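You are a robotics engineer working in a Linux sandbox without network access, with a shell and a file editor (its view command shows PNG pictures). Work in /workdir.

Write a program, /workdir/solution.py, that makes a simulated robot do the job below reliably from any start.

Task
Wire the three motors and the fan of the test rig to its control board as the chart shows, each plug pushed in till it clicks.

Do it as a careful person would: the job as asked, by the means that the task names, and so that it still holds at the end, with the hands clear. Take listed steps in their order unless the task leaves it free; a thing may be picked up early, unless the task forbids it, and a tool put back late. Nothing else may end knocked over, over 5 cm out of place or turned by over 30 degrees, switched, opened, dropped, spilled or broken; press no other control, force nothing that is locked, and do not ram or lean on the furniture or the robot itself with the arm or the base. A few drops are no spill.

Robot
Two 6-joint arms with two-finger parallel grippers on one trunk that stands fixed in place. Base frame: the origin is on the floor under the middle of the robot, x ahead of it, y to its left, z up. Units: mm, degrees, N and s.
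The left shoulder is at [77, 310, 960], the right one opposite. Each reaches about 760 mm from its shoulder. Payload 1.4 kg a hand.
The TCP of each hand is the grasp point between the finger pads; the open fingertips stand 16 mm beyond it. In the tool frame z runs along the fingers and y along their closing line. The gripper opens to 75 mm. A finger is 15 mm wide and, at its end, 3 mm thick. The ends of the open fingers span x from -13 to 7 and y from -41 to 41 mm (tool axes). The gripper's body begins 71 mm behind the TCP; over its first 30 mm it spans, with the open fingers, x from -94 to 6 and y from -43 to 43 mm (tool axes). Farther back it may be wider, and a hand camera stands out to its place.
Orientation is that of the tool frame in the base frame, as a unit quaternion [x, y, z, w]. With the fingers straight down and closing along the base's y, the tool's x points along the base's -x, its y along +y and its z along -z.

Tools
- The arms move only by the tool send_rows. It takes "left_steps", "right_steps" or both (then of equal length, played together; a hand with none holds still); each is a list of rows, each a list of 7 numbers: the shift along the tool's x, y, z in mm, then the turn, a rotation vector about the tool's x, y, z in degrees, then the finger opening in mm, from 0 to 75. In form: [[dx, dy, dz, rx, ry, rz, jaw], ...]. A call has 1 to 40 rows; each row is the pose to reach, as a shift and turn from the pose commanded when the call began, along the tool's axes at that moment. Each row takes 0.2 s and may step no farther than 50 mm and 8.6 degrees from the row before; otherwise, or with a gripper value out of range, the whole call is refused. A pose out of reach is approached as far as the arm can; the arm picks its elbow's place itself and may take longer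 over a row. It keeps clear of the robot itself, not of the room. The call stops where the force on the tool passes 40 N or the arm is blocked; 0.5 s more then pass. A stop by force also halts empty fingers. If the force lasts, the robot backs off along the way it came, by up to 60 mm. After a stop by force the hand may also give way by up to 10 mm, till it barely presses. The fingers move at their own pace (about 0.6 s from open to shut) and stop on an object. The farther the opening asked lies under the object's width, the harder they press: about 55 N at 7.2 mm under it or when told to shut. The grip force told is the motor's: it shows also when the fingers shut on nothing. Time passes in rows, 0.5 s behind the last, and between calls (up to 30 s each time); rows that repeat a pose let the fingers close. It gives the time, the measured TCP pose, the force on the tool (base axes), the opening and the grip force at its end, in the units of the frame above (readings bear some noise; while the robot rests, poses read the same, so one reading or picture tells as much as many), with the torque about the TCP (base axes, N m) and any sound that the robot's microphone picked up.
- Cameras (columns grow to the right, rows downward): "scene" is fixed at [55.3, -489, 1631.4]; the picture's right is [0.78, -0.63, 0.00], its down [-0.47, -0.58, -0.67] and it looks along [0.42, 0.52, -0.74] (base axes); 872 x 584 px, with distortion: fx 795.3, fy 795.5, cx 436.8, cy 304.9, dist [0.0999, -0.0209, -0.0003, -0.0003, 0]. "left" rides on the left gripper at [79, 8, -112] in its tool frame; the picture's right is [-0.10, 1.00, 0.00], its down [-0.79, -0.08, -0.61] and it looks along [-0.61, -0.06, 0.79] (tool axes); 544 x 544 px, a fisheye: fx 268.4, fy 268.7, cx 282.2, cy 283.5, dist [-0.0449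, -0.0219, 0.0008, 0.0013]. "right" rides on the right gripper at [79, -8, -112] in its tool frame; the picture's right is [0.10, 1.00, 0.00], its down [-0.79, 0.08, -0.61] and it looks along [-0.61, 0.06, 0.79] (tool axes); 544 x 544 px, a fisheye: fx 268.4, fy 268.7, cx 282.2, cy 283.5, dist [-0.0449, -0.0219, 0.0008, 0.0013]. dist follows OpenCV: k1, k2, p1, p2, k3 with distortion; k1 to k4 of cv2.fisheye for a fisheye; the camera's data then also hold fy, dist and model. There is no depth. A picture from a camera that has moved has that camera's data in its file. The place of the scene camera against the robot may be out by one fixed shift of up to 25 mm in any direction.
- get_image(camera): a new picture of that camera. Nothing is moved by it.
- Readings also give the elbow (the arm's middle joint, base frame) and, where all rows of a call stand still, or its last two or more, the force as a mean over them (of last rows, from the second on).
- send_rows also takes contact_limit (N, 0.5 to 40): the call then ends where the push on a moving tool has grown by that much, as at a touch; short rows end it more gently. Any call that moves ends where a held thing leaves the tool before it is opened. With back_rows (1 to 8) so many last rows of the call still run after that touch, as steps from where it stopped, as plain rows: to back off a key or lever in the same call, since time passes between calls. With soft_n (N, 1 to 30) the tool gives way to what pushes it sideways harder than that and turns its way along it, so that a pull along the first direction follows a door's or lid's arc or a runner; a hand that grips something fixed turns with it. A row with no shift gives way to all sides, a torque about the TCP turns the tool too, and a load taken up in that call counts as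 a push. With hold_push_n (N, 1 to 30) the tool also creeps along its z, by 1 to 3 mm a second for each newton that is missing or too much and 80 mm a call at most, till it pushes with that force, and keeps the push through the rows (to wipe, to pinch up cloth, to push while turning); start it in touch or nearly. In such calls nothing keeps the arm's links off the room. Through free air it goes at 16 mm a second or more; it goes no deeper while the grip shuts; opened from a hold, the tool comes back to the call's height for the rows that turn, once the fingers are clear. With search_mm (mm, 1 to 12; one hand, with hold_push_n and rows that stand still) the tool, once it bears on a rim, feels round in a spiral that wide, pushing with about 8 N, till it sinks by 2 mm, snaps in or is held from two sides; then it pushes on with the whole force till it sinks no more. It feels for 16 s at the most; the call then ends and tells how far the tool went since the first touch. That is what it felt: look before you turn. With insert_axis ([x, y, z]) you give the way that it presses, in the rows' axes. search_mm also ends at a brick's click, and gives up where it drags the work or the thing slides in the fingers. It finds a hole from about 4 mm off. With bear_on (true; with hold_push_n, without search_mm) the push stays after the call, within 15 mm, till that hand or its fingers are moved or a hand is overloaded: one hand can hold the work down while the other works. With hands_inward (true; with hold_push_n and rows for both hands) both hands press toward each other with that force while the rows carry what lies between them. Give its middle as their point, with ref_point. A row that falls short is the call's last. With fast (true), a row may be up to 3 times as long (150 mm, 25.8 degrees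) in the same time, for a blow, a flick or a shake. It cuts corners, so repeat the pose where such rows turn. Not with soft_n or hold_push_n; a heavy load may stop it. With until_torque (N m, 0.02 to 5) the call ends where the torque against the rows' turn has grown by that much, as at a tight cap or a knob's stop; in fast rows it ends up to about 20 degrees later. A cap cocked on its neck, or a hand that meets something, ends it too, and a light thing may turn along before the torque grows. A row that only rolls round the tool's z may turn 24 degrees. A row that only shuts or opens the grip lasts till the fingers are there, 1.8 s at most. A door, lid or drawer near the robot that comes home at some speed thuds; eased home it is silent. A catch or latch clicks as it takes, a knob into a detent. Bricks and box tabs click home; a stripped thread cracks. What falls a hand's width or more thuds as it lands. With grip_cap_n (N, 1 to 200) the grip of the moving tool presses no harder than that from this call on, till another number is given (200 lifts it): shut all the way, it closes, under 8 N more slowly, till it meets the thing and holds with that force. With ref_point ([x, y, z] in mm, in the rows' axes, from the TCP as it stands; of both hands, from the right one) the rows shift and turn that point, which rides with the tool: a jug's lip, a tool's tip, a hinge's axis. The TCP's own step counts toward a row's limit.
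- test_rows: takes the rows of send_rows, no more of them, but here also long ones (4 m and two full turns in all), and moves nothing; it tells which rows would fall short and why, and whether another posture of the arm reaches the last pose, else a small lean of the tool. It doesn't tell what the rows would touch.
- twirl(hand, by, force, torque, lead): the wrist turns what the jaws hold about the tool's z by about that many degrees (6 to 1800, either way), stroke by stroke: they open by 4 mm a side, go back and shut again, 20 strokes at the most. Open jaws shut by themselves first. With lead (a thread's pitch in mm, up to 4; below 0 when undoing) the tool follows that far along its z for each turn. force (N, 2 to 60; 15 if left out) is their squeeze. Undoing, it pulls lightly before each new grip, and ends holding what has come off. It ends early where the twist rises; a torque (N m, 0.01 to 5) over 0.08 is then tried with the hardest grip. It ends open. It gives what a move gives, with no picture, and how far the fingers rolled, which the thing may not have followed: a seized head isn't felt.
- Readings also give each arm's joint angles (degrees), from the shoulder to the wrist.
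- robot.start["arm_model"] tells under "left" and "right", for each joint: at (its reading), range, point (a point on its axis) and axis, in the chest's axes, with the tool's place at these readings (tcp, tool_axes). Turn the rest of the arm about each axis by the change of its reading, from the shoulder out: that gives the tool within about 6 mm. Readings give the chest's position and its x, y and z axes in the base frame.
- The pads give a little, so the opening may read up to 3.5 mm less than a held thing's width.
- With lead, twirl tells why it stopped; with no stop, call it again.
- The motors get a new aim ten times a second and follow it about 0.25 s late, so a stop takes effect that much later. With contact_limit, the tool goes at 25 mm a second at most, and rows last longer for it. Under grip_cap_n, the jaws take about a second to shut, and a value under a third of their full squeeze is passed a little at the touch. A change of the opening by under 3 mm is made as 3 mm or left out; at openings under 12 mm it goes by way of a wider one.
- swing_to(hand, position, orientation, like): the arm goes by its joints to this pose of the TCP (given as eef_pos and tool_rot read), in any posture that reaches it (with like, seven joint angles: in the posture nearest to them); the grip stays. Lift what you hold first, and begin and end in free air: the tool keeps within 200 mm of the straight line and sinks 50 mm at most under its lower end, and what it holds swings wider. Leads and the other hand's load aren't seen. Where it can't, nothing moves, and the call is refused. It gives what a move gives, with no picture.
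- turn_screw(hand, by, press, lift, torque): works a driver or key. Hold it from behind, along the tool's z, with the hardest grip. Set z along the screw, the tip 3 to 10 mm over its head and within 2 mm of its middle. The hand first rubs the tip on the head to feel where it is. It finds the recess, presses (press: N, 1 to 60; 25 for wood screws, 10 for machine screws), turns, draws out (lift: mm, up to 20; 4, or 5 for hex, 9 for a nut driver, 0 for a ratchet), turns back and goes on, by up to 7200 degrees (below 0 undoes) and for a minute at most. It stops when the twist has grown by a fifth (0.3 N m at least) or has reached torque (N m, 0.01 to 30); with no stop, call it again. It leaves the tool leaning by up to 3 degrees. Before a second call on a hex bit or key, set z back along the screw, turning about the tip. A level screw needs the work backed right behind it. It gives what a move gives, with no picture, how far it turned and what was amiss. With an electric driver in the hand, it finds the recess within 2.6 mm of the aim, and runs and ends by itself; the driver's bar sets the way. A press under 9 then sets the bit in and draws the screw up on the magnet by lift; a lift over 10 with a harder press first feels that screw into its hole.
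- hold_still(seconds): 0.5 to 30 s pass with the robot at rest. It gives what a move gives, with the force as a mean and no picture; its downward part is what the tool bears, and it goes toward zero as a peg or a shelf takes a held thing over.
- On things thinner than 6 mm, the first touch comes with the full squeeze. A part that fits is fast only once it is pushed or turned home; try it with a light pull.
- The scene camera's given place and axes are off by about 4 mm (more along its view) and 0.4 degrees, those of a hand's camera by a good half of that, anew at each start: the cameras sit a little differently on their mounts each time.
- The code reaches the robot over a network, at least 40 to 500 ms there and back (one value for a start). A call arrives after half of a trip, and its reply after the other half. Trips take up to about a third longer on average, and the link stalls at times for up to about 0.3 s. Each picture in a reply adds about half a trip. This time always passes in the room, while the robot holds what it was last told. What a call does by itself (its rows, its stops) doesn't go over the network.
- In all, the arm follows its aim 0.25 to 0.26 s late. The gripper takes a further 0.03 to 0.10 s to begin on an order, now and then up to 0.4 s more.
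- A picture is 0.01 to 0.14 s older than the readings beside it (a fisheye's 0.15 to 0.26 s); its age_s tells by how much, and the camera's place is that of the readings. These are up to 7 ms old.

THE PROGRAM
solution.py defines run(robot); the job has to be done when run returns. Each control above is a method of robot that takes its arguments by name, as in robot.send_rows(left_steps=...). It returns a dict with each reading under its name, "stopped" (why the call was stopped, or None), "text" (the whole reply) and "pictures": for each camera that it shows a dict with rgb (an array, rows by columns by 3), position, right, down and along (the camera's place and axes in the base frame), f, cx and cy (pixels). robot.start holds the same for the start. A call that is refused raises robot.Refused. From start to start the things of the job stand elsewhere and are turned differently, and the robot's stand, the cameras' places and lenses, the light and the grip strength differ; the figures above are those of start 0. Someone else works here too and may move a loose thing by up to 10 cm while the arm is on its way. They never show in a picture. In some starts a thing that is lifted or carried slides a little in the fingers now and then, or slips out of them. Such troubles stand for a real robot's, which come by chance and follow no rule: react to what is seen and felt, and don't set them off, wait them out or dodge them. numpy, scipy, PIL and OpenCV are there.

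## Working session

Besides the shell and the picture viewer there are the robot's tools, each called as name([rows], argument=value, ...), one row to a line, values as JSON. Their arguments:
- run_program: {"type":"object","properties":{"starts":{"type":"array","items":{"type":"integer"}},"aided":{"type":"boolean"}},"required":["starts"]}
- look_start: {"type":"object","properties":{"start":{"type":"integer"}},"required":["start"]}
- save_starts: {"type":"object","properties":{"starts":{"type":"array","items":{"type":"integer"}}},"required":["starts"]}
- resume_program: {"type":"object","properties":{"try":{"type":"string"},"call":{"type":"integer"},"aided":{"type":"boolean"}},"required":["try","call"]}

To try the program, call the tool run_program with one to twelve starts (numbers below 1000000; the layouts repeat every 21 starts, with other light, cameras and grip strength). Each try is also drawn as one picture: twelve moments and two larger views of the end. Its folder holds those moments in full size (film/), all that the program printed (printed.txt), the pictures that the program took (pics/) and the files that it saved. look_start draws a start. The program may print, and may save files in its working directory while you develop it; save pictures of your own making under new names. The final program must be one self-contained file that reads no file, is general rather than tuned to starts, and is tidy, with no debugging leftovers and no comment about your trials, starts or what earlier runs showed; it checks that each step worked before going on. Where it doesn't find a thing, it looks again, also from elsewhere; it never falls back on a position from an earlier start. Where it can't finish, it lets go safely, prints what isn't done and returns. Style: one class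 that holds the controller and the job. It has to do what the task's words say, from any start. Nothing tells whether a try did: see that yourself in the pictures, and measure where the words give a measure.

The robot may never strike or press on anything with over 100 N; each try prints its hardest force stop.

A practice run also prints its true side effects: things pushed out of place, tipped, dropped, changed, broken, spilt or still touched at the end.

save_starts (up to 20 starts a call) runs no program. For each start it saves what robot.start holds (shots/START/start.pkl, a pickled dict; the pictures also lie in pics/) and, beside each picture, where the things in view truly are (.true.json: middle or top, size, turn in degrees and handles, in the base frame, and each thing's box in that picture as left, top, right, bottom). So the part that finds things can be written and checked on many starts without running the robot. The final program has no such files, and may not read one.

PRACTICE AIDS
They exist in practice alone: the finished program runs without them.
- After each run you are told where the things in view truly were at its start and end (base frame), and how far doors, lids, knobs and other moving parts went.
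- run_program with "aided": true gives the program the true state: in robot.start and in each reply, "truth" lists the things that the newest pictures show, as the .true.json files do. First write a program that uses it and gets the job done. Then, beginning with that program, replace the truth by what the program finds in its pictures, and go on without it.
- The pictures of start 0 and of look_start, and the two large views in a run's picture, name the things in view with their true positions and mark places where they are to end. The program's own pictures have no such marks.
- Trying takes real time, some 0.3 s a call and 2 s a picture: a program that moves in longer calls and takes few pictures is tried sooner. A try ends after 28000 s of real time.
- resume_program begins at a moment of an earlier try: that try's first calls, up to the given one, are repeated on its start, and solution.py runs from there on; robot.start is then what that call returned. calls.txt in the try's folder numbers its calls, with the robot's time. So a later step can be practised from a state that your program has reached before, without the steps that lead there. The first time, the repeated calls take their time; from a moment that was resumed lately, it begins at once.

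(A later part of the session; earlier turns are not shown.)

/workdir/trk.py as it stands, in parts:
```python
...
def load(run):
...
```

```bash
cd /workdir && cat runs/011_start2/trace.txt | cut -c1-220
```

```text
8 0.92 down 70 2 plug [ 21.8 130.2  -0.1] err [ 3.2 -2.7  1.5  0.  -0.4  0.3]
10 0.88 down 35 2 plug [ 22.1 130.2   0.2] err [-1.6  0.9 -0.5  0.1 -0.1 -0.3]
12 0.85 down 14 0.73 plug [ 23.1 130.2   0. ] err [-1.4  1.1  0.6  0.1  0.1 -0.1]
14 0.85 down 5 0.58 plug [ 23.1 130.2   0. ] err [-0.   1.6 -0.4 -0.   0.1  0.6]
16 0.84 down 0 0.58 plug [ 23.1 130.2   0. ] err [ 0.5 -0.4  0.8 -0.   0.   0.1]
18 0.86 shut 15.9 53.6 [-1.   0.  -0.6  0.  -0.   0. ]
23 0.88 near 29 [-1.   0.8 -0.3] [-0.3  0.3 -0. ] held [-0.4 -0.1 -0.4 -0.  -0.1  0. ] 0.48 [-0.6, -0.5, 0.8]
25 0.89 near 21 [ 0.2 -0.8  0.8] [ 0.1 -0.6  0. ] held [-0.6 -0.2 -0.2  0.1 -0.8 -0. ] 0.70 [-1.0, -0.6, -0.4]
27 0.89 near 14 [-0.7  0.9  0.1] [ 0.3 -0.9  0.3] held [-0.6 -0.1  0.   0.1 -1.1  0.1] 0.75 [-0.2, 0.3, -0.6]
29 0.91 near 8.5 [ 0.8 -1.4  0.4] [ 0.4 -1.   0.3] held [-0.6 -0.1  0.   0.1 -1.1  0.1] 0.75 [-0.4, 0.1, 0.4]
31 0.90 near 4 [ 0.2  0.1 -0.4] [ 0.4 -1.1  0.3] held [-0.6 -0.1  0.   0.1 -1.1  0.1] 0.75 [-0.7, 0.3, -0.5]
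33 0.91 near 0 [-0.2  1.   0. ] [ 0.4 -1.2  0.3] held [-0.6 -0.1  0.   0.1 -1.1  0.1] 0.75 [-0.7, 0.3, -0.2]
35 0.91 push 4 [1.7 1.2 1.5] [ 0.2 -1.7  0.3] held [-0.3  0.  -0.5] [-3.1, 0.8, -1.0] [0.1, -0.1, -0.4] [475.1, 253.0, 786.4] None
37 0.91 push 6 [2.9 0.4 1.4] [-0.  -1.7  0.2] held [-0.4  0.  -0.8] [-3.7, 1.0, -0.2] [-0.1, 1.1, -0.1] [476.8, 252.4, 786.6] None
42 0.96 brace [-60 -43   0] 192.9 [-58.4 -42.3   0.6   0.1  -0.1  -0.2] [-0.6, -1.1, 0.7]
43 0.96 braced [-68.  -46.1  -7.9  -1.    1.5   0.4] [5.1, -0.7, 23.3]
45 0.90 push 8 [3.2 0.4 1.4] [-0.1 -2.   0.3] held [-0.3  0.  -0.4] [-6.1, 1.1, 0.0] [4.4, 1.5, 23.2] [477.9, 252.6, 786.9] None
47 0.91 push 10 [3.5 0.3 1.4] [-0.1 -1.6  0.3] held [-0.4  0.  -0.6] [-6.9, 1.1, -2.7] [5.2, -1.4, 24.7] [478.6, 251.9, 787.1] None
49 0.92 push 12 [4.1 0.3 1.4] [-0.1 -2.   0.2] held [-0.3  0.1 -0.7] [-9.3, 1.4, -3.0] [5.8, -1.2, 24.7] [480.0, 252.2, 787.4] None
51 0.91 push 14 [4.5 0.2 1.4] [-0.1 -2.1  0.3] held [-0.4  0.1 -0.7] [-10.6, 1.5, -3.2] [6.2, -0.6, 24.3] [480.6, 252.5, 787.8] None
53 0.91 push 16 [5.1 0.2 1.4] [-0.  -2.4  0.3] held [-0.4  0.1 -0.9] [-13.8, 0.8, -4.1] [6.5, -0.6, 23.9] [482.2, 252.9, 788.0] None
55 0.91 push 18 [5.5 0.3 1.4] [ 0.2 -2.4  0.3] held [-0.4  0.1 -0.9] [-16.1, 2.0, -1.7] [5.6, 0.1, 23.1] [482.8, 251.9, 787.8] None
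57 0.91 push 20 [7.4 0.1 1.5] [-0.1 -2.9  0.3] held [-0.2  0.3 -0.1] [-15.3, 1.4, -4.9] [7.0, -0.9, 22.1] [485.2, 251.1, 788.2] None
58 !! send_rows None snap
59 0.89 push 22 [9.7 0.1 1.5] [-0.2 -3.4  0.1] held [-0.3  0.3 -0.3] [-16.5, 2.6, -6.4] [7.4, -1.1, 23.6] [487.9, 251.6, 789.0] snap
65 0.91 RESULT motor X left 22 True [9.7 0.1 1.5] [-2.3, 0.6, 2.3]
71 0.93 down 70 1 plug [ 24.3  26.  -16.6] err [-0.6  1.4  2.1  0.1 -0.6  0.9]
73 0.90 down 35 1 plug [ 23.9  25.9 -16.5] err [ 0.4 -2.3 -0.1 -0.1 -0.1 -0.6]
75 0.83 down 14 0.68 plug [ 25.   25.5 -16.4] err [-1.3 -0.3 -0.7 -0.   0.5 -0.3]
77 0.82 down 5 0.63 plug [ 24.7  25.5 -16.1] err [ 0.6 -0.8  1.  -0.3 -0.1 -0.2]
79 0.77 down 0 0.66 plug [ 24.2  25.1 -16.4] err [-0.   1.2 -1.7  0.2  0.1  0.4]
81 0.77 shut 15.9 54.2 [-0.1  0.   1.7  0.  -0.   0. ]
86 0.83 near 29 [-1.1  1.5 -1.1] [ 0.1 -0.1  0. ] held [-0.7 -0.2  0.3 -0.  -1.1  0.1] 0.89 [-0.6, -0.7, 0.1]
88 0.86 near 21 [ 1.4 -2.6  1.7] [ 0.  -1.   0.2] held [-0.7 -0.2  0.3 -0.1 -1.2  0.1] 0.89 [0.3, 0.2, -0.7]
90 0.86 near 14 [-0.9  0.8 -0.9] [ 0.2 -1.   0.5] held [-0.7 -0.1  0.2 -0.1 -1.1  0.3] 0.87 [-0.1, 0.3, 0.2]
92 0.87 near 8.5 [ 1.2 -1.4  0.8] [ 0.1 -1.7  0.6] held [-0.7 -0.1  0.2 -0.1 -1.1  0.3] 0.87 [-1.0, 0.4, 0.3]
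94 0.88 near 4 [0.  0.6 0.3] [ 0.2 -1.8  0.6] held [-0.7 -0.1  0.2 -0.1 -1.1  0.3] 0.87 [-0.9, -0.2, 0.6]
96 0.88 near 0 [ 0.3 -0.5  1.1] [ 0.2 -1.9  0.6] held [-0.7 -0.1  0.2 -0.1 -1.1  0.3] 0.87 [-1.0, 0.3, 1.5]
98 0.89 push 4 [ 1.2 -0.1  1.7] [-0.1 -1.9  0.4] held [-0.5  0.  -0.6] [-4.8, 0.5, 2.3] [-0.4, 0.0, -0.4] [472.0, 166.5, 784.5] None
100 0.90 push 6 [ 1.7 -0.1  1.7] [-0.2 -1.8  0.4] held [-0.5  0.  -0.5] [-7.2, 1.5, 2.8] [-0.2, -0.2, -1.1] [473.2, 166.7, 784.7] None
105 0.81 brace [ -60 -146    0] 209.1 [ -61.8 -145.     0.4   -0.1    0.1    0.3] [-1.0, -1.6, 5.0]
106 0.81 braced [ -71.3 -147.1   -5.3   -0.9    1.7    1. ] [5.9, -1.4, 20.2]
108 0.89 push 8 [2.3 0.  1.8] [-0.2 -2.1  0.4] held [-0.5 -0.  -0.5] [-6.9, 0.8, -0.2] [6.3, -1.2, 20.5] [474.3, 166.5, 785.4] None
110 0.89 push 10 [ 2.8 -0.   1.8] [-0.2 -2.4  0.6] held [-0.5  0.  -0.6] [-10.7, 1.9, -0.6] [6.0, 0.0, 20.5] [475.2, 166.3, 785.2] None
112 0.89 push 12 [ 3.  -0.1  1.8] [-0.3 -2.4  0.6] held [-0.5  0.  -0.5] [-11.7, 1.6, -0.5] [5.1, 0.0, 20.7] [475.8, 166.4, 785.3] None
114 0.88 push 14 [ 3.2 -0.   1.8] [-0.3 -2.6  0.6] held [-0.5 -0.  -0.5] [-11.0, 1.1, -1.6] [6.3, -1.0, 21.3] [476.8, 166.4, 785.8] None
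116 0.89 push 16 [ 4.  -0.   1.9] [-0.7 -2.5  0.6] held [-0.5 -0.  -0.6] [-11.4, 1.0, -4.9] [3.3, -0.6, 21.7] [478.0, 166.4, 786.4] None
118 0.89 push 18 [ 4.1 -0.   1.9] [-0.4 -2.6  0.5] held [-0.5  0.  -0.8] [-17.1, 3.6, -2.3] [5.0, 0.5, 21.3] [478.5, 166.2, 786.2] None
119 !! send_rows None snap
120 0.90 push 20 [8.1 0.1 2. ] [-0.5 -3.5  0.8] held [-0.5 -0.  -0.9] [-16.4, 2.3, -1.2] [6.2, -0.1, 18.7] [483.1, 166.3, 786.1] snap
126 0.92 RESULT board X left 20 True [ 8.  -0.1  2. ] [-2.3, 0.0, 2.5]
133 0.89 down 70 2 plug [ 21.1 284.4  -0.3] err [ 4.   3.   3.2  0.7 -0.2 -0.6]
135 0.80 down 35 2 plug [ 21.5 284.8   1.2] err [-1.1  0.5  0.4 -0.1 -0.2 -1.7]
137 0.82 down 14 0.67 plug [ 21.3 285.1   0.6] err [-1.2  2.2 -1.5 -0.1  0.5  0.9]
139 0.81 down 5 0.67 plug [ 21.1 285.2   1.3] err [ 1.6  0.5  1.1  0.1 -0.4 -0.5]
141 0.79 down 0 0.66 plug [ 20.9 285.1   0.6] err [-0.2 -1.2 -1.2 -0.1  0.3  0.7]
143 0.77 shut 15.9 53.8 [ 0.6  0.   1.1  0.  -0.   0. ]
148 0.85 near 29 [-2.3  0.2 -0.3] [-0.1 -0.1  0.2] held [-0.3 -0.2  0.1  0.1 -0.4  0. ] 0.64 [-0.6, 1.2, -0.2]
150 0.87 near 21 [ 3.5 -0.7  0.9] [-0.1 -0.7  0.2] held [-0.4  0.  -0.  -0.  -0.7 -0. ] 0.89 [0.0, 0.1, 0.1]
152 0.87 near 14 [-0.6 -2.6 -0.4] [-0.1 -0.6  0.3] held [-0.3 -0.3 -0.  -0.1 -0.7  0.1] 0.71 [-0.3, 0.7, 0.8]
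154 0.88 near 8.5 [ 0.3  0.9 -0.2] [ 0.1 -0.7  0.3] held [-0.3 -0.3 -0.  -0.1 -0.7  0.1] 0.71 [-0.5, -0.7, 1.2]
156 0.89 near 4 [-0.4  0.3 -0.9] [ 0.1 -0.6  0.3] held [-0.3 -0.3 -0.  -0.1 -0.7  0.1] 0.71 [-0.9, 0.2, 0.2]
158 0.89 near 0 [ 0.2 -0.2  1. ] [ 0.1 -0.6  0.4] held [-0.3 -0.3 -0.  -0.1 -0.7  0.1] 0.71 [-0.9, 0.1, 0.5]
160 0.90 push 4 [1.1 0.2 1.7] [ 0.  -0.8  0.3] held [-0.3 -0.1 -0.6] [-3.8, 0.0, -1.4] [-0.1, 0.8, -0.4] [476.3, 345.0, 784.8] None
162 0.88 push 6 [1.2 0.2 1.7] [-0.1 -0.8  0.1] held [-0.3 -0.3 -0.5] [-6.2, 0.7, 0.8] [0.2, 0.0, -1.2] [476.9, 345.2, 785.1] None
167 0.75 brace [-123   67    0] 193.65 [-119.    68.4    0.2   -0.    -0.2    0.1] [-0.2, 0.9, 1.0]
168 0.75 braced [-127.2   64.8   -7.4   -1.2    0.9    0.8] [4.2, -0.1, 22.2]
170 0.89 push 8 [1.7 0.2 1.7] [-0.  -1.   0.1] held [-0.3  0.3 -0.6] [-7.4, 1.6, -0.6] [5.7, -0.4, 21.9] [478.0, 345.0, 785.1] None
172 0.89 push 10 [2.  0.2 1.7] [-0.1 -0.9  0.2] held [-0.3 -0.3 -0.6] [-8.3, 0.8, -0.9] [5.8, -1.6, 21.4] [479.1, 345.0, 785.7] None
174 0.90 push 12 [2.7 0.1 1.7] [-0.2 -1.   0.2] held [-0.3  0.1 -0.7] [-12.5, 1.7, 0.6] [5.0, -1.3, 22.7] [480.2, 344.9, 785.5] None
176 0.88 push 14 [3.1 0.  1.7] [ 0.  -1.   0.2] held [-0.3 -0.3 -0.4] [-12.2, 2.5, -1.5] [5.4, 0.3, 21.6] [481.5, 345.0, 786.1] None
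178 0.89 push 16 [ 3.5 -0.   1.7] [-0.1 -1.2  0.3] held [-0.3 -0.  -0.8] [-12.0, 1.2, -2.9] [5.0, -1.3, 21.5] [482.1, 344.7, 786.2] None
180 0.90 push 18 [ 3.5 -0.   1.7] [-0.1 -1.3  0.3] held [-0.3 -0.2 -0.7] [-15.0, 1.9, -2.1] [6.7, -1.1, 22.1] [482.8, 344.6, 786.4] None
182 0.89 push 20 [ 4.  -0.2  1.8] [-0.  -1.5  0.2] held [-0.3 -0.1 -0.7] [-18.1, 1.4, -2.9] [5.3, -0.2, 21.7] [483.7, 344.6, 786.4] None
184 0.90 push 22 [ 4.1 -0.2  1.8] [-0.  -1.5  0.1] held [-0.3 -0.5 -0.5] [-18.6, 2.2, -2.8] [5.7, -1.2, 21.7] [484.3, 344.7, 786.8] None
186 0.89 push 24 [ 4.2 -0.2  1.8] [-0.2 -1.6  0.2] held [-0.3 -0.3 -0.7] [-16.8, 3.1, -4.6] [4.2, 0.0, 21.0] [485.1, 344.3, 787.5] None
187 !! send_rows stopped in row 1 (left hand): the arm was blocked; the commanded pose is now the measured one None
188 0.89 push 26 [ 4.2 -0.2  1.7] [-0.1 -0.7  0. ] held [-0.3 -0.5 -0.5] [0.8, -0.2, -1.9] [-0.5, -0.2, 0.3] [477.3, 345.2, 784.6] None
192 0.89 RESULT motor Y left 24 False [ 4.2 -0.2  1.7] [-0.5, 1.1, -1.2]
198 0.92 down 70 1 plug [ 34.8 173.9   6.4] err [13.1 -0.8  5.9  0.2 -3.  -1.4]
200 0.89 down 35 1 plug [ 35.1 173.7   5.9] err [ 2.   0.6 -2.1  0.2  0.1  0.3]
202 0.83 down 14 0.66 plug [ 35.2 173.7   5.3] err [-0.1 -0.2  0.4 -0.1  0.2  0.8]
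204 0.82 down 5 0.57 plug [ 35.2 173.7   5.3] err [ 1.8 -0.6  1.3 -0.1 -0.5  0.2]
206 0.80 down 0 0.56 plug [ 35.2 173.7   5.3] err [ 2.2 -0.4  1.3 -0.  -0.6 -0.1]
208 0.80 shut 15.9 53.7 [-1.7  0.  -0.3  0.  -0.   0. ]
213 0.89 near 29 [-1.2 -1.7  0.5] [ 0.4 -0.4 -0.3] held [-0.4  0.   0.2 -0.1 -0.6 -0.1] 0.95 [0.2, 1.5, 0.1]
215 0.90 near 21 [ 0.5 -1.5  0.1] [ 0.1 -0.5 -0. ] held [-0.4  0.1  0.2 -0.1 -0.7 -0.1] 0.84 [0.4, -0.1, -0.5]
217 0.92 near 14 [1.  0.4 0.7] [ 0.2 -0.6 -0.1] held [-0.4 -0.1  0.1 -0.  -0.7 -0.1] 0.84 [-0.5, 0.7, -0.5]
219 0.92 near 8.5 [-0.2  0.3 -0.2] [ 0.2 -0.5 -0. ] held [-0.4 -0.1  0.1 -0.  -0.7 -0.1] 0.84 [-1.7, 0.2, 0.0]
221 0.94 near 4 [ 0.  -1.8 -0.2] [ 0.2 -0.7 -0. ] held [-0.4 -0.1  0.1 -0.  -0.7 -0.1] 0.84 [-0.8, 0.9, 0.1]
223 0.95 near 0 [-0.4  0.2  0.8] [ 0.2 -0.7 -0.2] held [-0.4 -0.1  0.1 -0.  -0.7 -0.1] 0.84 [-1.8, 0.2, 1.1]
225 0.95 push 4 [1.3 0.2 1.5] [-0.1 -0.9 -0.1] held [-0.4  0.1 -0.7] [-4.8, 1.2, 0.7] [0.5, 0.0, -0.6] [472.1, 125.0, 787.0] None
227 0.95 push 6 [2.  0.2 1.5] [-0.1 -1.1 -0.2] held [-0.3  0.  -0.6] [-5.7, 1.2, -0.1] [-0.7, 0.2, -0.1] [473.2, 124.9, 787.2] None
232 0.86 brace [ -44 -155    0] 180.0 [ -2.1 -97.7  -4.7   1.4  -0.9  -0.1] [-0.7, -1.5, 2.7]
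233 0.86 braced [ -12.2 -102.2  -17.1   -0.3    1.     0.5] [5.9, -2.1, 26.9]
235 0.95 push 8 [2.4 0.2 1.5] [-0.4 -1.   0.3] held [-0.3  0.2 -0.4] [-7.7, 0.6, -0.7] [5.1, -2.6, 28.5] [474.2, 124.8, 787.2] None
237 0.95 push 10 [3.2 0.  1.5] [-0.2 -1.   0.2] held [-0.4  0.2 -0.4] [-9.5, 0.8, -0.6] [5.1, -1.0, 25.6] [475.8, 124.8, 787.8] None
239 0.96 push 12 [3.4 0.  1.5] [-0.1 -1.   0. ] held [-0.3  0.1 -0.6] [-10.9, 1.6, -0.8] [4.2, -1.4, 28.7] [476.6, 124.9, 788.1] None
241 0.95 push 14 [ 3.9 -0.1  1.5] [-0.2 -1.2  0.1] held [-0.3  0.3 -0.6] [-11.1, 0.2, -1.2] [4.7, -2.8, 29.5] [477.5, 124.8, 788.0] None
243 0.96 push 16 [ 4.3 -0.   1.5] [-0.3 -1.3  0.1] held [-0.2  0.2 -0.4] [-13.5, 1.9, -1.6] [5.0, -0.8, 29.0] [478.4, 124.6, 788.2] None
244 !! send_rows None snap
245 0.91 push 18 [ 8.4 -0.1  1.5] [-0.5 -2.1 -0. ] held [-0.4  0.2 -0.5] [-15.2, 3.1, -2.5] [4.3, -0.5, 26.8] [482.7, 124.4, 788.2] snap
251 0.92 RESULT board Y left 18 True [ 8.3 -0.1  1.6] [-1.8, 0.3, 3.1]
257 0.91 down 70 2 plug [ 21.7 -24.7  -0.1] err [ 5.6 -3.   0.7 -0.1 -1.9 -1.4]
259 0.87 down 35 2 plug [ 21.4 -24.7  -0.2] err [ 3.2 -0.5  2.5  0.1 -0.6 -0.4]
261 0.83 down 14 0.62 plug [ 20.8 -24.7  -0. ] err [ 0.7  1.7 -1.4  0.1  0.1 -0.2]
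263 0.80 down 5 0.67 plug [ 20.7 -25.   -0.1] err [ 1.7  1.   0.3 -0.2  0.2  0.2]
265 0.79 down 0 0.59 plug [ 20.7 -25.   -0.1] err [ 1.4  1.4  0.2  0.1 -0.   0.4]
267 0.77 shut 15.9 54.2 [-1.3  0.   0.1  0.  -0.   0. ]
272 0.83 near 29 [-1.   2.1 -2.3] [ 0.7 -0.2 -0.5] held [-0.4 -0.   0.2 -0.  -0.8 -0. ] 0.89 [-0.5, 0.4, 0.0]
274 0.89 near 21 [ 1.6 -2.6  1.8] [-0.  -0.3 -0.1] held [-0.3  0.2  0.1  0.  -0.6 -0.2] 0.81 [1.7, -0.9, -0.5]
276 0.90 near 14 [-0.5  0.7 -1.1] [-0.1 -0.1  0.1] held [-0.4 -0.   0.  -0.  -0.6 -0.1] 0.90 [-0.1, 0.2, 0.1]
278 0.93 near 8.5 [ 1.2 -0.3  1.5] [-0.3 -0.6  0.1] held [-0.4 -0.   0.  -0.  -0.6 -0.1] 0.90 [-0.1, 0.0, 0.2]
280 0.93 near 4 [-0.6 -0.4  0.3] [-0.2 -0.5  0. ] held [-0.4 -0.   0.  -0.  -0.6 -0.1] 0.90 [-1.5, 0.1, 0.0]
282 0.93 near 0 [-0.3 -0.5  0.6] [-0.2 -0.5 -0.1] held [-0.4 -0.   0.  -0.  -0.6 -0.1] 0.90 [0.4, -0.3, 0.0]
284 0.94 push 4 [ 0.7 -0.1  1.3] [-0.5 -0.6 -0.2] held [-0.3  0.2 -0.6] [-3.1, 0.1, 0.1] [-0.1, -0.3, -0.5] [470.6, 82.9, 787.2] None
286 0.94 push 6 [1.3 0.2 1.3] [-0.4 -0.6 -0.3] held [-0.3  0.2 -0.6] [-7.2, 1.8, -0.9] [-0.2, 0.1, 0.3] [471.6, 83.3, 787.2] None
291 0.81 brace [ -26 -219    0] 206.5 [  19.2 -167.8   -5.     1.7   -1.5   -0.2] [-2.3, -1.1, 7.2]
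292 0.81 braced [   8.4 -171.3  -16.6    0.3    0.8    0.4] [2.6, -2.4, 30.9]
294 0.95 push 8 [ 2.2 -0.1  1.3] [-0.3 -0.3 -0. ] held [-0.3  0.2 -0.4] [-9.3, 0.9, 0.3] [3.2, -3.4, 33.7] [473.3, 83.0, 787.5] None
296 0.95 push 10 [ 2.5 -0.1  1.3] [-0.4 -0.4  0.1] held [-0.3  0.2 -0.4] [-10.3, 1.3, 0.9] [3.4, -2.4, 31.4] [474.1, 83.1, 787.7] None
298 0.96 push 12 [ 2.8 -0.   1.3] [-0.4 -0.4  0.1] held [-0.3  0.1 -0.4] [-10.6, 2.1, -0.6] [2.0, -2.6, 33.5] [474.7, 82.8, 787.9] None
300 0.96 push 14 [ 3.2 -0.   1.3] [-0.4 -0.5  0.2] held [-0.3  0.1 -0.1] [-12.3, 1.9, -2.5] [3.6, -3.1, 32.0] [475.7, 82.9, 788.2] None
302 0.95 push 16 [ 4.  -0.1  1.3] [-0.5 -0.8  0.2] held [-0.3  0.2 -0.2] [-14.9, 3.8, -2.8] [3.3, -1.6, 32.0] [477.1, 82.6, 788.4] None
304 0.95 push 18 [ 4.7 -0.1  1.4] [-0.5 -1.1  0.1] held [-0.3  0.1 -0.1] [-10.7, -0.6, -8.1] [2.1, -2.9, 32.3] [478.5, 82.7, 789.0] None
305 !! send_rows None snap
306 0.94 push 20 [7.9 0.  1.4] [-0.7 -1.6  0.1] held [-0.3 -0.1 -0.1] [-17.2, 2.5, -4.0] [4.5, -2.6, 31.2] [482.0, 82.9, 788.8] snap
312 0.94 RESULT board Z left 20 True [7.7 0.  1.5] [-2.1, 0.3, 0.8]
320 0.94 down 70 1 plug [  26.2 -129.7   -9.4] err [ 44.5  60.9 129.3  25.4 -14.8  -1.7]
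322 0.88 down 35 1 plug [  25.1 -129.   -10.1] err [35.2 67.3  4.8  0.8 -0.2  1.3]
324 0.73 down 14 0.61 plug [  26.3 -128.6   -9.5] err [ 15.2  37.4 -14.8   2.2  -1.8   0.1]
326 0.75 down 5 0.46 plug [  26.3 -128.6   -9.5] err [12.9 28.3 -4.3  5.7 -3.4  0.3]
328 0.77 down 0 0.0 plug [  26.3 -128.6   -9.5] err [11.  22.7 -0.1  3.8 -2.4  0. ]
330 0.80 shut 0.0 39.4 [-10.6   0.    1.8   0.   -0.    0. ]
338 0.86 down 70 1 plug [  22.2 -199.7    0. ] err [ 55.3  60.4  92.9  23.7 -16.5  -4.9]
340 0.84 down 35 1 plug [  21.8 -199.7   -0.7] err [36.8 46.9 -3.9 -0.5 -0.9 -0.2]
342 0.80 down 14 0.79 plug [  22.1 -200.1   -1.5] err [ 15.9  28.7 -15.    1.   -2.2   1.9]
344 0.81 down 5 0.07 plug [  22.1 -200.1   -1.5] err [13.7 18.6 -4.7  4.5 -2.8  1.2]
346 0.84 down 0 0.0 plug [  22.1 -200.1   -1.5] err [12.6 12.1 -0.5  2.8 -2.   0.1]
348 0.80 shut 0.0 40.6 [-11.6   0.    1.6   0.   -0.    0. ]
```

```bash
cd /workdir && cat runs/011_start9/trace.txt | cut -c1-220; cat runs/011_start9/printed.txt | tail -20
```

```text
8 0.90 down 70 2 plug [ 21.4 130.1  -0.3] err [ 1.4 -1.   2.1 -0.1 -0.1  0.8]
10 0.87 down 35 2 plug [ 21.8 130.   -0. ] err [-0.4  0.2  0.4  0.3 -0.2 -0.2]
12 0.83 down 14 0.62 plug [ 22.2 129.9   0.5] err [-0.9  0.3 -1.3 -0.   0.3 -0.6]
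14 0.82 down 5 0.56 plug [ 22.2 129.9   0.5] err [ 0.6  1.1  0.  -0.  -0.  -0.2]
16 0.79 down 0 0.66 plug [ 22.2 129.9   0.9] err [-0.3  0.7 -0.3 -0.1  0.1 -0.3]
18 0.82 shut 16.1 58.0 [ 0.1  0.   0.8  0.  -0.   0. ]
23 0.86 near 29 [-4.3  1.5 -2. ] [-0.5  0.1 -0.1] held [-0.4  0.2 -0.6 -0.2 -0.1 -0.3] 0.54 [-0.3, -0.2, 1.4]
25 0.89 near 21 [1.7 2.4 1.2] [ 0.3 -0.8  0. ] held [-0.5  0.2 -0.1 -0.1 -1.   0.1] 0.73 [-0.5, -0.7, -1.2]
27 0.88 near 14 [-0.9 -0.6  1.1] [ 0.  -0.7 -0.4] held [-0.4  0.2  0.1 -0.2 -0.8 -0.3] 0.61 [-0.7, -0.5, 0.2]
29 0.88 near 8.5 [ 0.1 -0.7 -0.9] [ 0.1 -0.6 -0.2] held [-0.4  0.2  0.1 -0.2 -0.8 -0.3] 0.61 [-0.3, -0.8, 0.0]
31 0.90 near 4 [0.5 1.9 0.4] [ 0.2 -0.7 -0.3] held [-0.4  0.2  0.1 -0.2 -0.8 -0.3] 0.61 [-0.9, -0.9, 0.4]
33 0.91 near 0 [-0.3  0.3  1. ] [ 0.3 -0.7 -0.2] held [-0.4  0.2  0.1 -0.2 -0.8 -0.3] 0.61 [-0.1, -0.5, 0.1]
35 0.90 push 4 [1.6 0.9 1.6] [ 0.3 -0.9  0.1] held [-0.4 -0.2 -0.8] [-4.1, 0.4, 0.2] [0.2, 0.5, 0.5] [467.5, 7.0, 794.1] None
37 0.91 push 6 [2.8 0.4 1.6] [ 0.4 -1.2 -0.2] held [-0.4 -0.2 -0.8] [-5.9, 0.9, 1.9] [0.1, 0.0, -0.3] [469.1, 6.2, 794.1] None
42 0.88 brace [-230 -450    0] inf [-109.8  221.6  155.7    6.6    8.6   61.2] [-0.1, 1.3, 0.6]
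43 0.88 braced [-137.5  238.3  134.2   14.5   12.    60.5] [-0.9, 1.6, -0.1]
45 0.91 push 8 [2.8 0.4 1.6] [ 0.4 -1.2 -0.2] held [-0.3 -0.2 -0.8] [-4.5, -0.4, 1.1] [-0.5, 0.0, -0.4] [469.1, 6.4, 794.3] None
47 0.90 push 10 [2.8 0.4 1.6] [ 0.4 -1.2 -0.2] held [-0.3 -0.2 -0.9] [-3.9, -0.2, 0.8] [-0.9, 0.3, -0.1] [469.1, 6.5, 794.3] None
49 0.91 push 12 [2.8 0.4 1.6] [ 0.4 -1.1 -0.2] held [-0.3 -0.2 -0.8] [-4.4, 0.2, 1.5] [-1.1, -0.4, -0.2] [469.1, 6.5, 794.3] None
51 0.90 push 14 [2.8 0.4 1.6] [ 0.4 -1.2 -0.2] held [-0.3 -0.2 -0.8] [-4.4, 0.1, 0.4] [0.3, 1.1, 0.1] [469.1, 6.5, 794.3] None
53 0.91 push 16 [2.8 0.4 1.6] [ 0.4 -1.2 -0.2] held [-0.3 -0.2 -0.9] [-3.9, 0.0, 0.3] [-0.8, 1.5, 0.1] [469.1, 6.5, 794.3] None
55 0.91 push 18 [2.8 0.4 1.6] [ 0.4 -1.1 -0.2] held [-0.3 -0.2 -0.9] [-4.2, 0.1, 0.7] [-0.8, 1.3, -0.1] [469.1, 6.5, 794.3] None
57 0.90 push 20 [2.8 0.4 1.6] [ 0.4 -1.1 -0.2] held [-0.4 -0.2 -0.8] [-3.6, 0.5, 0.4] [0.2, 0.1, -0.1] [469.1, 6.5, 794.3] None
59 0.91 push 22 [2.8 0.4 1.6] [ 0.4 -1.2 -0.2] held [-0.3 -0.2 -0.9] [-4.8, -0.7, 1.2] [0.4, 1.3, 0.2] [469.1, 6.5, 794.3] None
61 0.91 push 24 [2.8 0.4 1.6] [ 0.4 -1.2 -0.2] held [-0.3 -0.2 -0.8] [-4.3, -0.7, 0.3] [-0.4, 0.3, -0.2] [469.1, 6.5, 794.3] None
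63 0.91 push 26 [2.8 0.4 1.6] [ 0.5 -1.2 -0.2] held [-0.4 -0.2 -0.7] [-4.2, -0.5, 0.8] [-1.2, 0.7, -0.1] [469.1, 6.5, 794.3] None
65 0.90 push 28 [2.8 0.4 1.6] [ 0.5 -1.2 -0.2] held [-0.3 -0.2 -0.7] [-4.0, 0.0, 1.0] [0.1, 0.8, -0.7] [469.1, 6.5, 794.3] None
70 0.91 RESULT motor X right 28 False [2.9 0.4 1.6] [-5.1, 0.9, -0.3]
76 0.94 down 70 1 plug [ 23.8  27.2 -16. ] err [29.3 13.1 14.8  4.4 -6.9 -1.8]
78 0.89 down 35 1 plug [ 23.5  27.2 -15.8] err [ 4.9  0.8 -1.   0.1 -0.2 -1. ]
80 0.86 down 14 0.7 plug [ 24.   26.9 -15.8] err [ 3.   2.   0.3 -0.3  0.1 -0.2]
82 0.81 down 5 0.59 plug [ 24.   26.9 -15.8] err [ 1.7  1.2 -1.1 -0.1 -0.  -0. ]
84 0.79 down 0 0.71 plug [ 23.7  27.  -15.5] err [ 0.6  0.2 -0.2 -0.1 -0.1 -0.3]
86 0.81 shut 16.1 58.0 [-0.3  0.   0.3  0.  -0.   0. ]
91 0.87 near 29 [3.9 3.4 1. ] [ 0.6 -0.9 -0. ] held [-0.2  0.1  0.6 -0.  -0.5  0.1] 0.78 [-0.6, -0.6, -0.5]
93 0.89 near 21 [-1.6  1.6 -0.9] [-0.2 -0.1 -0.2] held [-0.3  0.2  0.6 -0.2 -0.6 -0.3] 0.75 [-0.4, 0.0, -0.3]
95 0.90 near 14 [-1.5 -0.5  1.7] [-0.4 -0.  -0.2] held [-0.3  0.2  0.7 -0.2 -0.5 -0.3] 0.68 [-1.8, -1.0, -0.3]
97 0.90 near 8.5 [ 1.9 -0.   1.4] [-0.3  0.  -0.1] held [-0.3  0.2  0.7 -0.2 -0.5 -0.3] 0.68 [-0.1, 0.6, -0.3]
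99 0.89 near 4 [-0.9 -0.9  0.2] [-0.4  0.2 -0.1] held [-0.3  0.2  0.7 -0.2 -0.5 -0.3] 0.68 [-0.1, 0.7, 0.1]
101 0.90 near 0 [0.5 0.8 0.8] [-0.3 -0.1 -0.2] held [-0.3  0.2  0.7 -0.2 -0.5 -0.3] 0.68 [-1.9, -0.9, 2.1]
103 0.90 push 4 [0.7 1.1 1.5] [-0.2 -0.3  0.2] held [-0.4 -0.1 -0.8] [-4.3, 0.3, 1.8] [-0.2, 0.4, 0.1] [469.0, -80.7, 794.0] None
105 0.89 push 6 [1.4 0.5 1.6] [-0.4 -0.3  0.1] held [-0.4 -0.2 -0.8] [-5.0, 0.9, -3.0] [0.0, 1.7, -1.7] [470.3, -81.4, 794.3] None
110 0.79 brace [-60 239   0] 175.9 [-139.2  224.8   25.7    0.4    2.1    5.3] [-0.6, -1.4, 0.0]
111 0.79 braced [-143.5  228.7   22.4    0.8    3.1    5.1] [-0.4, 0.2, 0.3]
113 0.90 push 8 [ 2.3 -0.   1.6] [-0.2 -0.3 -0.1] held [-0.4 -0.2 -1. ] [-5.5, 1.2, -3.8] [-0.2, -0.1, 0.8] [471.9, -82.2, 795.1] None
115 0.90 push 10 [2.5 0.  1.5] [-0.1 -0.4 -0.3] held [-0.4 -0.2 -1. ] [-8.4, 0.4, -0.1] [-0.1, 0.0, 0.3] [472.6, -82.1, 795.1] None
117 0.90 push 12 [3.3 0.2 1.5] [-0.1 -0.5 -0.4] held [-0.4 -0.2 -0.9] [-10.8, 0.5, -1.3] [-0.5, -0.3, 0.1] [473.8, -82.2, 795.0] None
119 0.88 push 14 [3.4 0.1 1.5] [-0.1 -0.6 -0.4] held [-0.4 -0.1 -0.9] [-10.7, 1.1, -1.2] [-0.4, -0.3, 0.6] [474.8, -82.4, 796.1] None
121 0.89 push 16 [4.1 0.1 1.5] [-0.2 -0.7 -0.3] held [-0.4 -0.  -0.7] [-15.5, 0.0, -0.2] [0.5, -0.6, -0.2] [476.0, -82.5, 796.2] None
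123 0.90 push 18 [4.3 0.2 1.5] [-0.2 -0.9 -0.4] held [-0.4 -0.1 -0.7] [-18.8, -1.6, 0.2] [-0.9, -0.6, 0.8] [476.7, -82.7, 796.1] None
125 0.88 push 20 [4.9 0.1 1.6] [ 0.2 -1.3 -0.5] held [-0.4 -0.1 -0.8] [-16.5, 0.7, -3.3] [-0.6, 0.6, 0.0] [480.0, -82.7, 796.5] None
127 0.50 LOST rig
70 RESULT motor X right 28 False [2.9 0.4 1.6] [-5.1, 0.9, -0.3]
127 LOST rig
Traceback (most recent call last):
  File "solution.py", line 794, in run
    try: w.run()
         ~~~~~^^
  File "solution.py", line 754, in run
    self.insert(hand, colour, socket)
    ~~~~~~~~~~~^^^^^^^^^^^^^^^^^^^^^^
  File "solution.py", line 720, in insert
    while force < 27 and not self.clicked and ramp(force, force + 2):
                                              ~~~~^^^^^^^^^^^^^^^^^^
  File "solution.py", line 712, in ramp
    self.match_held(hand, colour, view["picture"])  #DEV
                                  ~~~~^^^^^^^^^^^
TypeError: 'NoneType' object is not subscriptable
```

```bash
cd /workdir && python -c "
import pickle
L=pickle.load(open('runs/011_start9/log.pkl','rb'))
for n,k,kw,r in L['replies']:
    if n in (38,40,42,43,44,46,66,67,68,69,108,110,111): print(n,k,{a:(len(b) if isinstance(b,list) else b) for a,b in kw.items()}); print(r['text'][:1100]); print()
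"

```

```text
38 send_rows {'left_steps': 26}
time_s: 36.0
left_eef_pos: [298.9, 94.7, 939.5]
left_tool_rot: [0.155, 0.981, -0.029, 0.109]
left_contact_force: [0.1, -0.1, 0.4]
left_ft_torque: [0.02, 0.0, -0.04]
left_finger_gap: 0.0
left_grip_force: 44.3
left_joint angles: [39.7, 7.3, 0.0, 105.1, 55.1, 93.6, 21.4]
left_elbow: [100.9, 266.1, 1221.9]
left hand out of reach, approached as far as the arm can: row 7 (row 7: the arm would meet the other arm; short by 20.0 mm and 2.0 degrees)
right_eef_pos: [469.1, 6.4, 794.3]
right_tool_rot: [0.005, 0.948, 0.026, 0.318]
right_contact_force: [-5.3, 0.6, 0.0]
right_ft_torque: [-0.07, 0.05, 0.03]
right_finger_gap: 16.1
right_grip_force: 57.5
right_joint angles: [40.9, 43.7, 0.0, 92.1, 12.7, 111.1, 35.4]
right_elbow: [213.1, -166.9, 1151.0]
left joints allow a turn about the tool's z of: [150.0, -100.0]
chest position: [-0.1, 0.1, 959.8]
chest axes: [[1.0, 0.0, 0.0002], [0.0, 1.0, 0.0], [-0.0002, 0.0, 1.0]]

40 send_rows {'left_steps': 8}
time_s: 37.1
left_eef_pos: [302.7, 75.6, 926.1]
left_tool_rot: [0.164, 0.98, -0.03, 0.106]
left_contact_force: [0.2, 2.1, 0.4]
left_ft_torque: [-0.23, -0.03, 0.07]
left_finger_gap: 0.0
left_grip_force: 44.5
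left_joint angles: [41.7, 11.3, 0.0, 103.6, 52.9, 93.5, 22.2]
left_elbow: [114.1, 252.0, 1219.0]
left hand out of reach, approached as far as the arm can: row 1 (row 1: the arm would meet the other arm; short by 3.0 mm and 0.0 degrees)
right_eef_pos: [469.1, 6.4, 794.3]
right_tool_rot: [0.005, 0.948, 0.026, 0.318]
right_contact_force: [-6.3, 0.5, 1.4]
right_ft_torque: [-0.06, 0.01, 0.02]
right_finger_gap: 16.1
right_grip_force: 58.1
right_joint angles: [40.9, 43.7, 0.0, 92.1, 12.7, 111.1, 35.4]
right_elbow: [213.1, -166.9, 1151.0]
left joints allow a turn about the tool's z of: [10.0, -100.0]
chest position: [-0.1, 0.1, 959.8]
chest axes: [[1.0, 0.0, 0.0002], [0.0, 1.0, 0.0], [-0.0002, 0.0, 1.0]]

42 send_rows {'left_steps': 40}
time_s: 38.1
left_eef_pos: [302.7, 75.7, 926.0]
left_tool_rot: [0.164, 0.98, -0.03, 0.106]
left_contact_force: [-0.1, 1.3, 0.6]
left_ft_torque: [-0.14, -0.15, 0.03]
left_finger_gap: 0.0
left_grip_force: 44.5
left_joint angles: [41.7, 11.3, 0.0, 103.6, 52.9, 93.6, 22.2]
left_elbow: [114.1, 252.0, 1219.0]
left hand out of reach, approached as far as the arm can: row 1 (row 1: the arm would meet the other arm; short by 18.0 mm and 2.0 degrees)
right_eef_pos: [469.1, 6.4, 794.3]
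right_tool_rot: [0.005, 0.948, 0.026, 0.318]
right_contact_force: [-5.7, 1.2, 0.7]
right_ft_torque: [-0.01, 0.08, 0.01]
right_finger_gap: 16.1
right_grip_force: 58.4
right_joint angles: [40.9, 43.7, 0.0, 92.1, 12.7, 111.1, 35.4]
right_elbow: [213.1, -166.9, 1151.0]
left joints allow a turn about the tool's z of: [10.0, -100.0]
chest position: [-0.1, 0.1, 959.8]
chest axes: [[1.0, 0.0, 0.0002], [0.0, 1.0, 0.0], [-0.0002, 0.0, 1.0]]

43 send_rows {'left_steps': 9}
time_s: 39.6
left_eef_pos: [276.5, 90.3, 904.3]
left_tool_rot: [0.172, 0.984, -0.001, 0.041]
left_contact_force: [-0.9, 1.6, -0.1]
left_ft_torque: [0.0, -0.01, 0.01]
left_finger_gap: 0.0
left_grip_force: 44.8
left_joint angles: [42.2, 13.7, 0.0, 105.9, 56.4, 92.4, 22.4]
left_elbow: [121.1, 244.8, 1216.0]
left hand out of reach, approached as far as the arm can: row 4 (row 4: the arm would meet the other arm; short by 6.0 mm and 1.0 degrees)
right_eef_pos: [469.1, 6.4, 794.3]
right_tool_rot: [0.005, 0.948, 0.026, 0.318]
right_contact_force: [-4.2, 1.0, 0.4]
right_ft_torque: [0.0, 0.03, 0.0]
right_finger_gap: 16.1
right_grip_force: 58.1
right_joint angles: [40.9, 43.7, 0.0, 92.1, 12.7, 111.1, 35.4]
right_elbow: [213.1, -166.9, 1151.0]
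left joints allow a turn about the tool's z of: [0.0, -100.0]
chest position: [-0.1, 0.1, 959.8]
chest axes: [[1.0, 0.0, 0.0001], [0.0, 1.0, 0.0], [-0.0001, 0.0, 1.0]]

44 send_rows {'right_steps': 7}
time_s: 40.4
left_eef_pos: [275.9, 91.0, 904.4]
left_tool_rot: [0.171, 0.985, 0.0, 0.039]
left_contact_force: [-0.5, 0.0, -0.4]
left_ft_torque: [0.01, 0.01, 0.03]
left_finger_gap: 0.0
left_grip_force: 44.8
left_joint angles: [42.2, 13.7, 0.0, 105.9, 56.6, 92.4, 22.4]
left_elbow: [120.9, 244.1, 1216.1]
right_eef_pos: [469.1, 6.4, 794.3]
right_tool_rot: [0.005, 0.948, 0.026, 0.318]
right_contact_force: [-4.5, -0.4, 1.1]
right_ft_torque: [0.0, 0.04, 0.04]
right_finger_gap: 16.1
right_grip_force: 58.3
right_joint angles: [40.9, 43.7, 0.0, 92.1, 12.7, 111.1, 35.4]
right_elbow: [213.1, -166.9, 1151.0]
right hand out of reach, approached as far as the arm can: row 1 (row 1: the arm would meet the other arm; short by 26.0 mm and 5.0 degrees)
right joints allow a turn about the tool's z of: [80.0, 0.0]
chest position: [-0.1, 0.1, 959.8]
chest axes: [[1.0, 0.0, 0.0001], [0.0, 1.0, 0.0], [-0.0001, 0.0, 1.0]]

46 send_rows {'right_steps': 7}
time_s: 41.4
left_eef_pos: [275.9, 91.0, 904.4]
left_tool_rot: [0.171, 0.985, 0.0, 0.039]
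left_contact_force: [-0.9, 0.3, -0.1]
left_ft_torque: [0.01, 0.01, 0.0]
left_finger_gap: 0.0
left_grip_force: 44.6
left_joint angles: [42.2, 13.7, 0.0, 105.9, 56.6, 92.4, 22.4]
left_elbow: [120.9, 244.1, 1216.1]
right_eef_pos: [469.1, 6.5, 794.3]
right_tool_rot: [0.005, 0.948, 0.026, 0.318]
right_contact_force: [-3.9, -0.2, 0.8]
right_ft_torque: [0.0, 0.06, -0.01]
right_finger_gap: 16.1
right_grip_force: 57.5
right_joint angles: [40.9, 43.7, 0.0, 92.1, 12.7, 111.1, 35.4]
right_elbow: [213.1, -166.9, 1151.0]
right hand out of reach, approached as far as the arm can: row 1 (row 1: the arm would meet the other arm; short by 27.0 mm and 5.0 degrees)
right joints allow a turn about the tool's z of: [80.0, 0.0]
chest position: [-0.1, 0.1, 959.8]
chest axes: [[1.0, 0.0, 0.0001], [0.0, 1.0, 0.0], [-0.0001, 0.0, 1.0]]

66 send_rows {'right_steps': 14}
time_s: 51.2
left_eef_pos: [275.9, 91.0, 904.4]
left_tool_rot: [0.171, 0.985, 0.0, 0.039]
left_contact_force: [0.0, 0.2, -0.2]
left_ft_torque: [0.01, -0.02, 0.0]
left_finger_gap: 0.0
left_grip_force: 44.6
left_joint angles: [42.2, 13.7, 0.0, 105.9, 56.6, 92.4, 22.4]
left_elbow: [120.9, 244.1, 1216.1]
right_eef_pos: [469.0, 6.5, 794.2]
right_tool_rot: [0.004, 0.947, 0.027, 0.319]
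right_contact_force: [-5.4, -0.5, 2.2]
right_ft_torque: [0.04, 0.04, -0.04]
right_finger_gap: 16.1
right_grip_force: 57.7
right_joint angles: [40.9, 43.6, 0.0, 92.4, 12.3, 111.1, 35.4]
right_elbow: [213.0, -167.9, 1151.1]
right hand out of reach, approached as far as the arm can: row 1 (row 1: the arm would meet the other arm; short by 11.0 mm and 2.0 degrees)
right joints allow a turn about the tool's z of: [80.0, 0.0]
chest position: [-0.2, 0.1, 959.8]
chest axes: [[1.0, 0.0, 0.0002], [0.0, 1.0, 0.0], [-0.0002, 0.0, 1.0]]

67 send_rows {'right_steps': 2}
time_s: 52.2
left_eef_pos: [275.9, 91.0, 904.4]
left_tool_rot: [0.171, 0.985, 0.0, 0.039]
left_contact_force: [-0.7, 0.6, -0.2]
left_ft_torque: [0.01, 0.02, 0.04]
left_finger_gap: 0.0
left_grip_force: 44.2
left_joint angles: [42.2, 13.7, 0.0, 105.9, 56.6, 92.4, 22.4]
left_elbow: [120.9, 244.1, 1216.1]
right_eef_pos: [469.1, 6.3, 794.3]
right_tool_rot: [0.005, 0.947, 0.028, 0.321]
right_contact_force: [-4.6, 1.4, 0.8]
right_ft_torque: [-0.02, 0.0, 0.02]
right_finger_gap: 16.1
right_grip_force: 57.4
right_joint angles: [40.9, 43.5, 0.0, 92.8, 11.8, 111.1, 35.4]
right_elbow: [213.0, -168.1, 1151.9]
right joints allow a turn about the tool's z of: [80.0, 0.0]
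chest position: [-0.1, 0.1, 959.8]
chest axes: [[1.0, 0.0, 0.0001], [0.0, 1.0, 0.0], [-0.0001, 0.0, 1.0]]

68 send_rows {'left_steps': 8}
time_s: 53.9
left_eef_pos: [302.6, 74.3, 925.0]
left_tool_rot: [0.168, 0.979, -0.033, 0.11]
left_contact_force: [-0.2, 0.3, 0.0]
left_ft_torque: [-0.01, -0.06, 0.0]
left_finger_gap: 0.0
left_grip_force: 45.0
left_joint angles: [41.9, 11.1, 0.0, 104.1, 52.1, 93.5, 22.0]
left_elbow: [112.8, 252.9, 1219.1]
left hand out of reach, approached as far as the arm can: row 5 (row 5: the arm would meet the other arm; short by 11.0 mm and 3.0 degrees)
right_eef_pos: [469.1, 6.3, 794.3]
right_tool_rot: [0.005, 0.947, 0.028, 0.321]
right_contact_force: [-5.4, 0.5, 1.2]
right_ft_torque: [-0.02, 0.03, 0.02]
right_finger_gap: 16.1
right_grip_force: 58.0
right_joint angles: [40.9, 43.5, 0.0, 92.8, 11.8, 111.1, 35.4]
right_elbow: [213.0, -168.1, 1151.9]
left joints allow a turn about the tool's z of: [0.0, -100.0]
chest position: [-0.1, 0.1, 959.8]
chest axes: [[1.0, 0.0, 0.0002], [0.0, 1.0, 0.0], [-0.0002, 0.0, 1.0]]

69 send_rows {'left_steps': 40}
time_s: 55.1
left_eef_pos: [217.5, 39.0, 979.7]
left_tool_rot: [0.065, 0.993, -0.01, 0.101]
left_contact_force: [-0.3, 1.4, -0.4]
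left_ft_torque: [-0.01, 0.0, 0.02]
left_finger_gap: 75.0
left_grip_force: 0.0
left_joint angles: [57.4, 6.1, 0.0, 97.2, 68.9, 98.6, 49.2]
left_elbow: [86.0, 259.9, 1223.2]
left hand out of reach, approached as far as the arm can: row 3 (row 3: the arm would meet the other arm; short by 8.0 mm and 1.0 degrees)
right_eef_pos: [469.1, 6.3, 794.4]
right_tool_rot: [0.006, 0.947, 0.029, 0.32]
right_contact_force: [-5.1, 0.9, -0.3]
right_ft_torque: [0.0, 0.04, 0.01]
right_finger_gap: 16.1
right_grip_force: 58.2
right_joint angles: [40.8, 43.5, 0.0, 92.8, 11.8, 110.9, 35.4]
right_elbow: [213.0, -168.1, 1151.9]
left joints allow a turn about the tool's z of: [0.0, -60.0]
the left forearm leant on something, up to 9 N
chest position: [-0.1, 0.1, 959.8]
chest axes: [[1.0, 0.0, 0.0001], [0.0, 1.0, 0.0], [-0.0001, 0.0, 1.0]]

108 send_rows {'left_steps': 4}
time_s: 89.0
left_eef_pos: [208.3, -25.0, 879.4]
left_tool_rot: [0.156, 0.976, -0.03, 0.149]
left_contact_force: [-0.7, 0.1, 0.8]
left_ft_torque: [0.0, 0.01, 0.0]
left_finger_gap: 0.0
left_grip_force: 39.2
left_joint angles: [66.2, 17.3, 0.0, 107.1, 43.3, 102.5, 46.7]
left_elbow: [99.9, 210.1, 1211.8]
right_eef_pos: [470.4, -81.4, 794.3]
right_tool_rot: [-0.002, 0.949, 0.018, 0.315]
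right_contact_force: [-5.7, -0.7, 0.0]
right_ft_torque: [-0.01, 0.07, 0.02]
right_finger_gap: 16.1
right_grip_force: 58.6
right_joint angles: [31.5, 34.9, 0.0, 108.4, 3.3, 106.4, 26.4]
right_elbow: [206.0, -210.9, 1176.0]
left joints allow a turn about the tool's z of: [170.0, -70.0]
the left forearm leant on something, up to 5 N
chest position: [-0.1, 0.1, 959.8]
chest axes: [[1.0, 0.0, 0.0001], [0.0, 1.0, 0.0], [-0.0001, 0.0, 1.0]]

110 send_rows {'left_steps': 40}
time_s: 95.1
left_eef_pos: [266.7, 75.9, 796.7]
left_tool_rot: [0.247, 0.95, -0.037, 0.187]
left_contact_force: [-0.6, -1.4, 0.0]
left_ft_torque: [0.01, 0.01, 0.02]
left_finger_gap: 0.0
left_grip_force: 39.7
left_joint angles: [49.3, 13.9, 0.0, 135.3, 10.5, 98.5, 18.7]
left_elbow: [113.9, 237.2, 1216.0]
left hand out of reach, approached as far as the arm can: row 27 (row 27: the arm would meet the robot's body; short by 4.0 mm and 0.0 degrees)
right_eef_pos: [470.4, -81.4, 794.4]
right_tool_rot: [-0.002, 0.949, 0.018, 0.315]
right_contact_force: [-4.5, -0.9, 0.5]
right_ft_torque: [0.01, 0.06, 0.03]
right_finger_gap: 16.1
right_grip_force: 59.0
right_joint angles: [31.5, 34.9, 0.0, 108.4, 3.3, 106.4, 26.4]
right_elbow: [206.0, -210.9, 1176.0]
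left joints allow a turn about the tool's z of: [80.0, -100.0]
chest position: [-0.1, 0.1, 959.8]
chest axes: [[1.0, 0.0, 0.0001], [0.0, 1.0, 0.0], [-0.0001, 0.0, 1.0]]

111 send_rows {'left_steps': 9}
time_s: 95.9
left_eef_pos: [262.6, 79.6, 793.4]
left_tool_rot: [0.249, 0.951, -0.036, 0.178]
left_contact_force: [-0.4, 0.2, 0.3]
left_ft_torque: [0.01, -0.04, 0.01]
left_finger_gap: 0.0
left_grip_force: 39.8
left_joint angles: [49.2, 14.0, 0.0, 135.9, 10.7, 98.0, 18.6]
left_elbow: [115.0, 236.0, 1216.0]
left hand out of reach, approached as far as the arm can: row 1 (row 1: the arm would meet the robot's body; short by 10.0 mm and 2.0 degrees)
right_eef_pos: [470.4, -81.4, 794.4]
right_tool_rot: [-0.002, 0.949, 0.018, 0.315]
right_contact_force: [-4.6, -0.2, -0.2]
right_ft_torque: [-0.02, 0.06, 0.03]
right_finger_gap: 16.1
right_grip_force: 58.1
right_joint angles: [31.5, 34.9, 0.0, 108.4, 3.3, 106.4, 26.4]
right_elbow: [206.0, -210.9, 1176.0]
left joints allow a turn about the tool's z of: [80.0, -100.0]
chest position: [-0.1, 0.1, 959.8]
chest axes: [[1.0, 0.0, 0.0001], [0.0, 1.0, 0.0], [-0.0001, 0.0, 1.0]]
```

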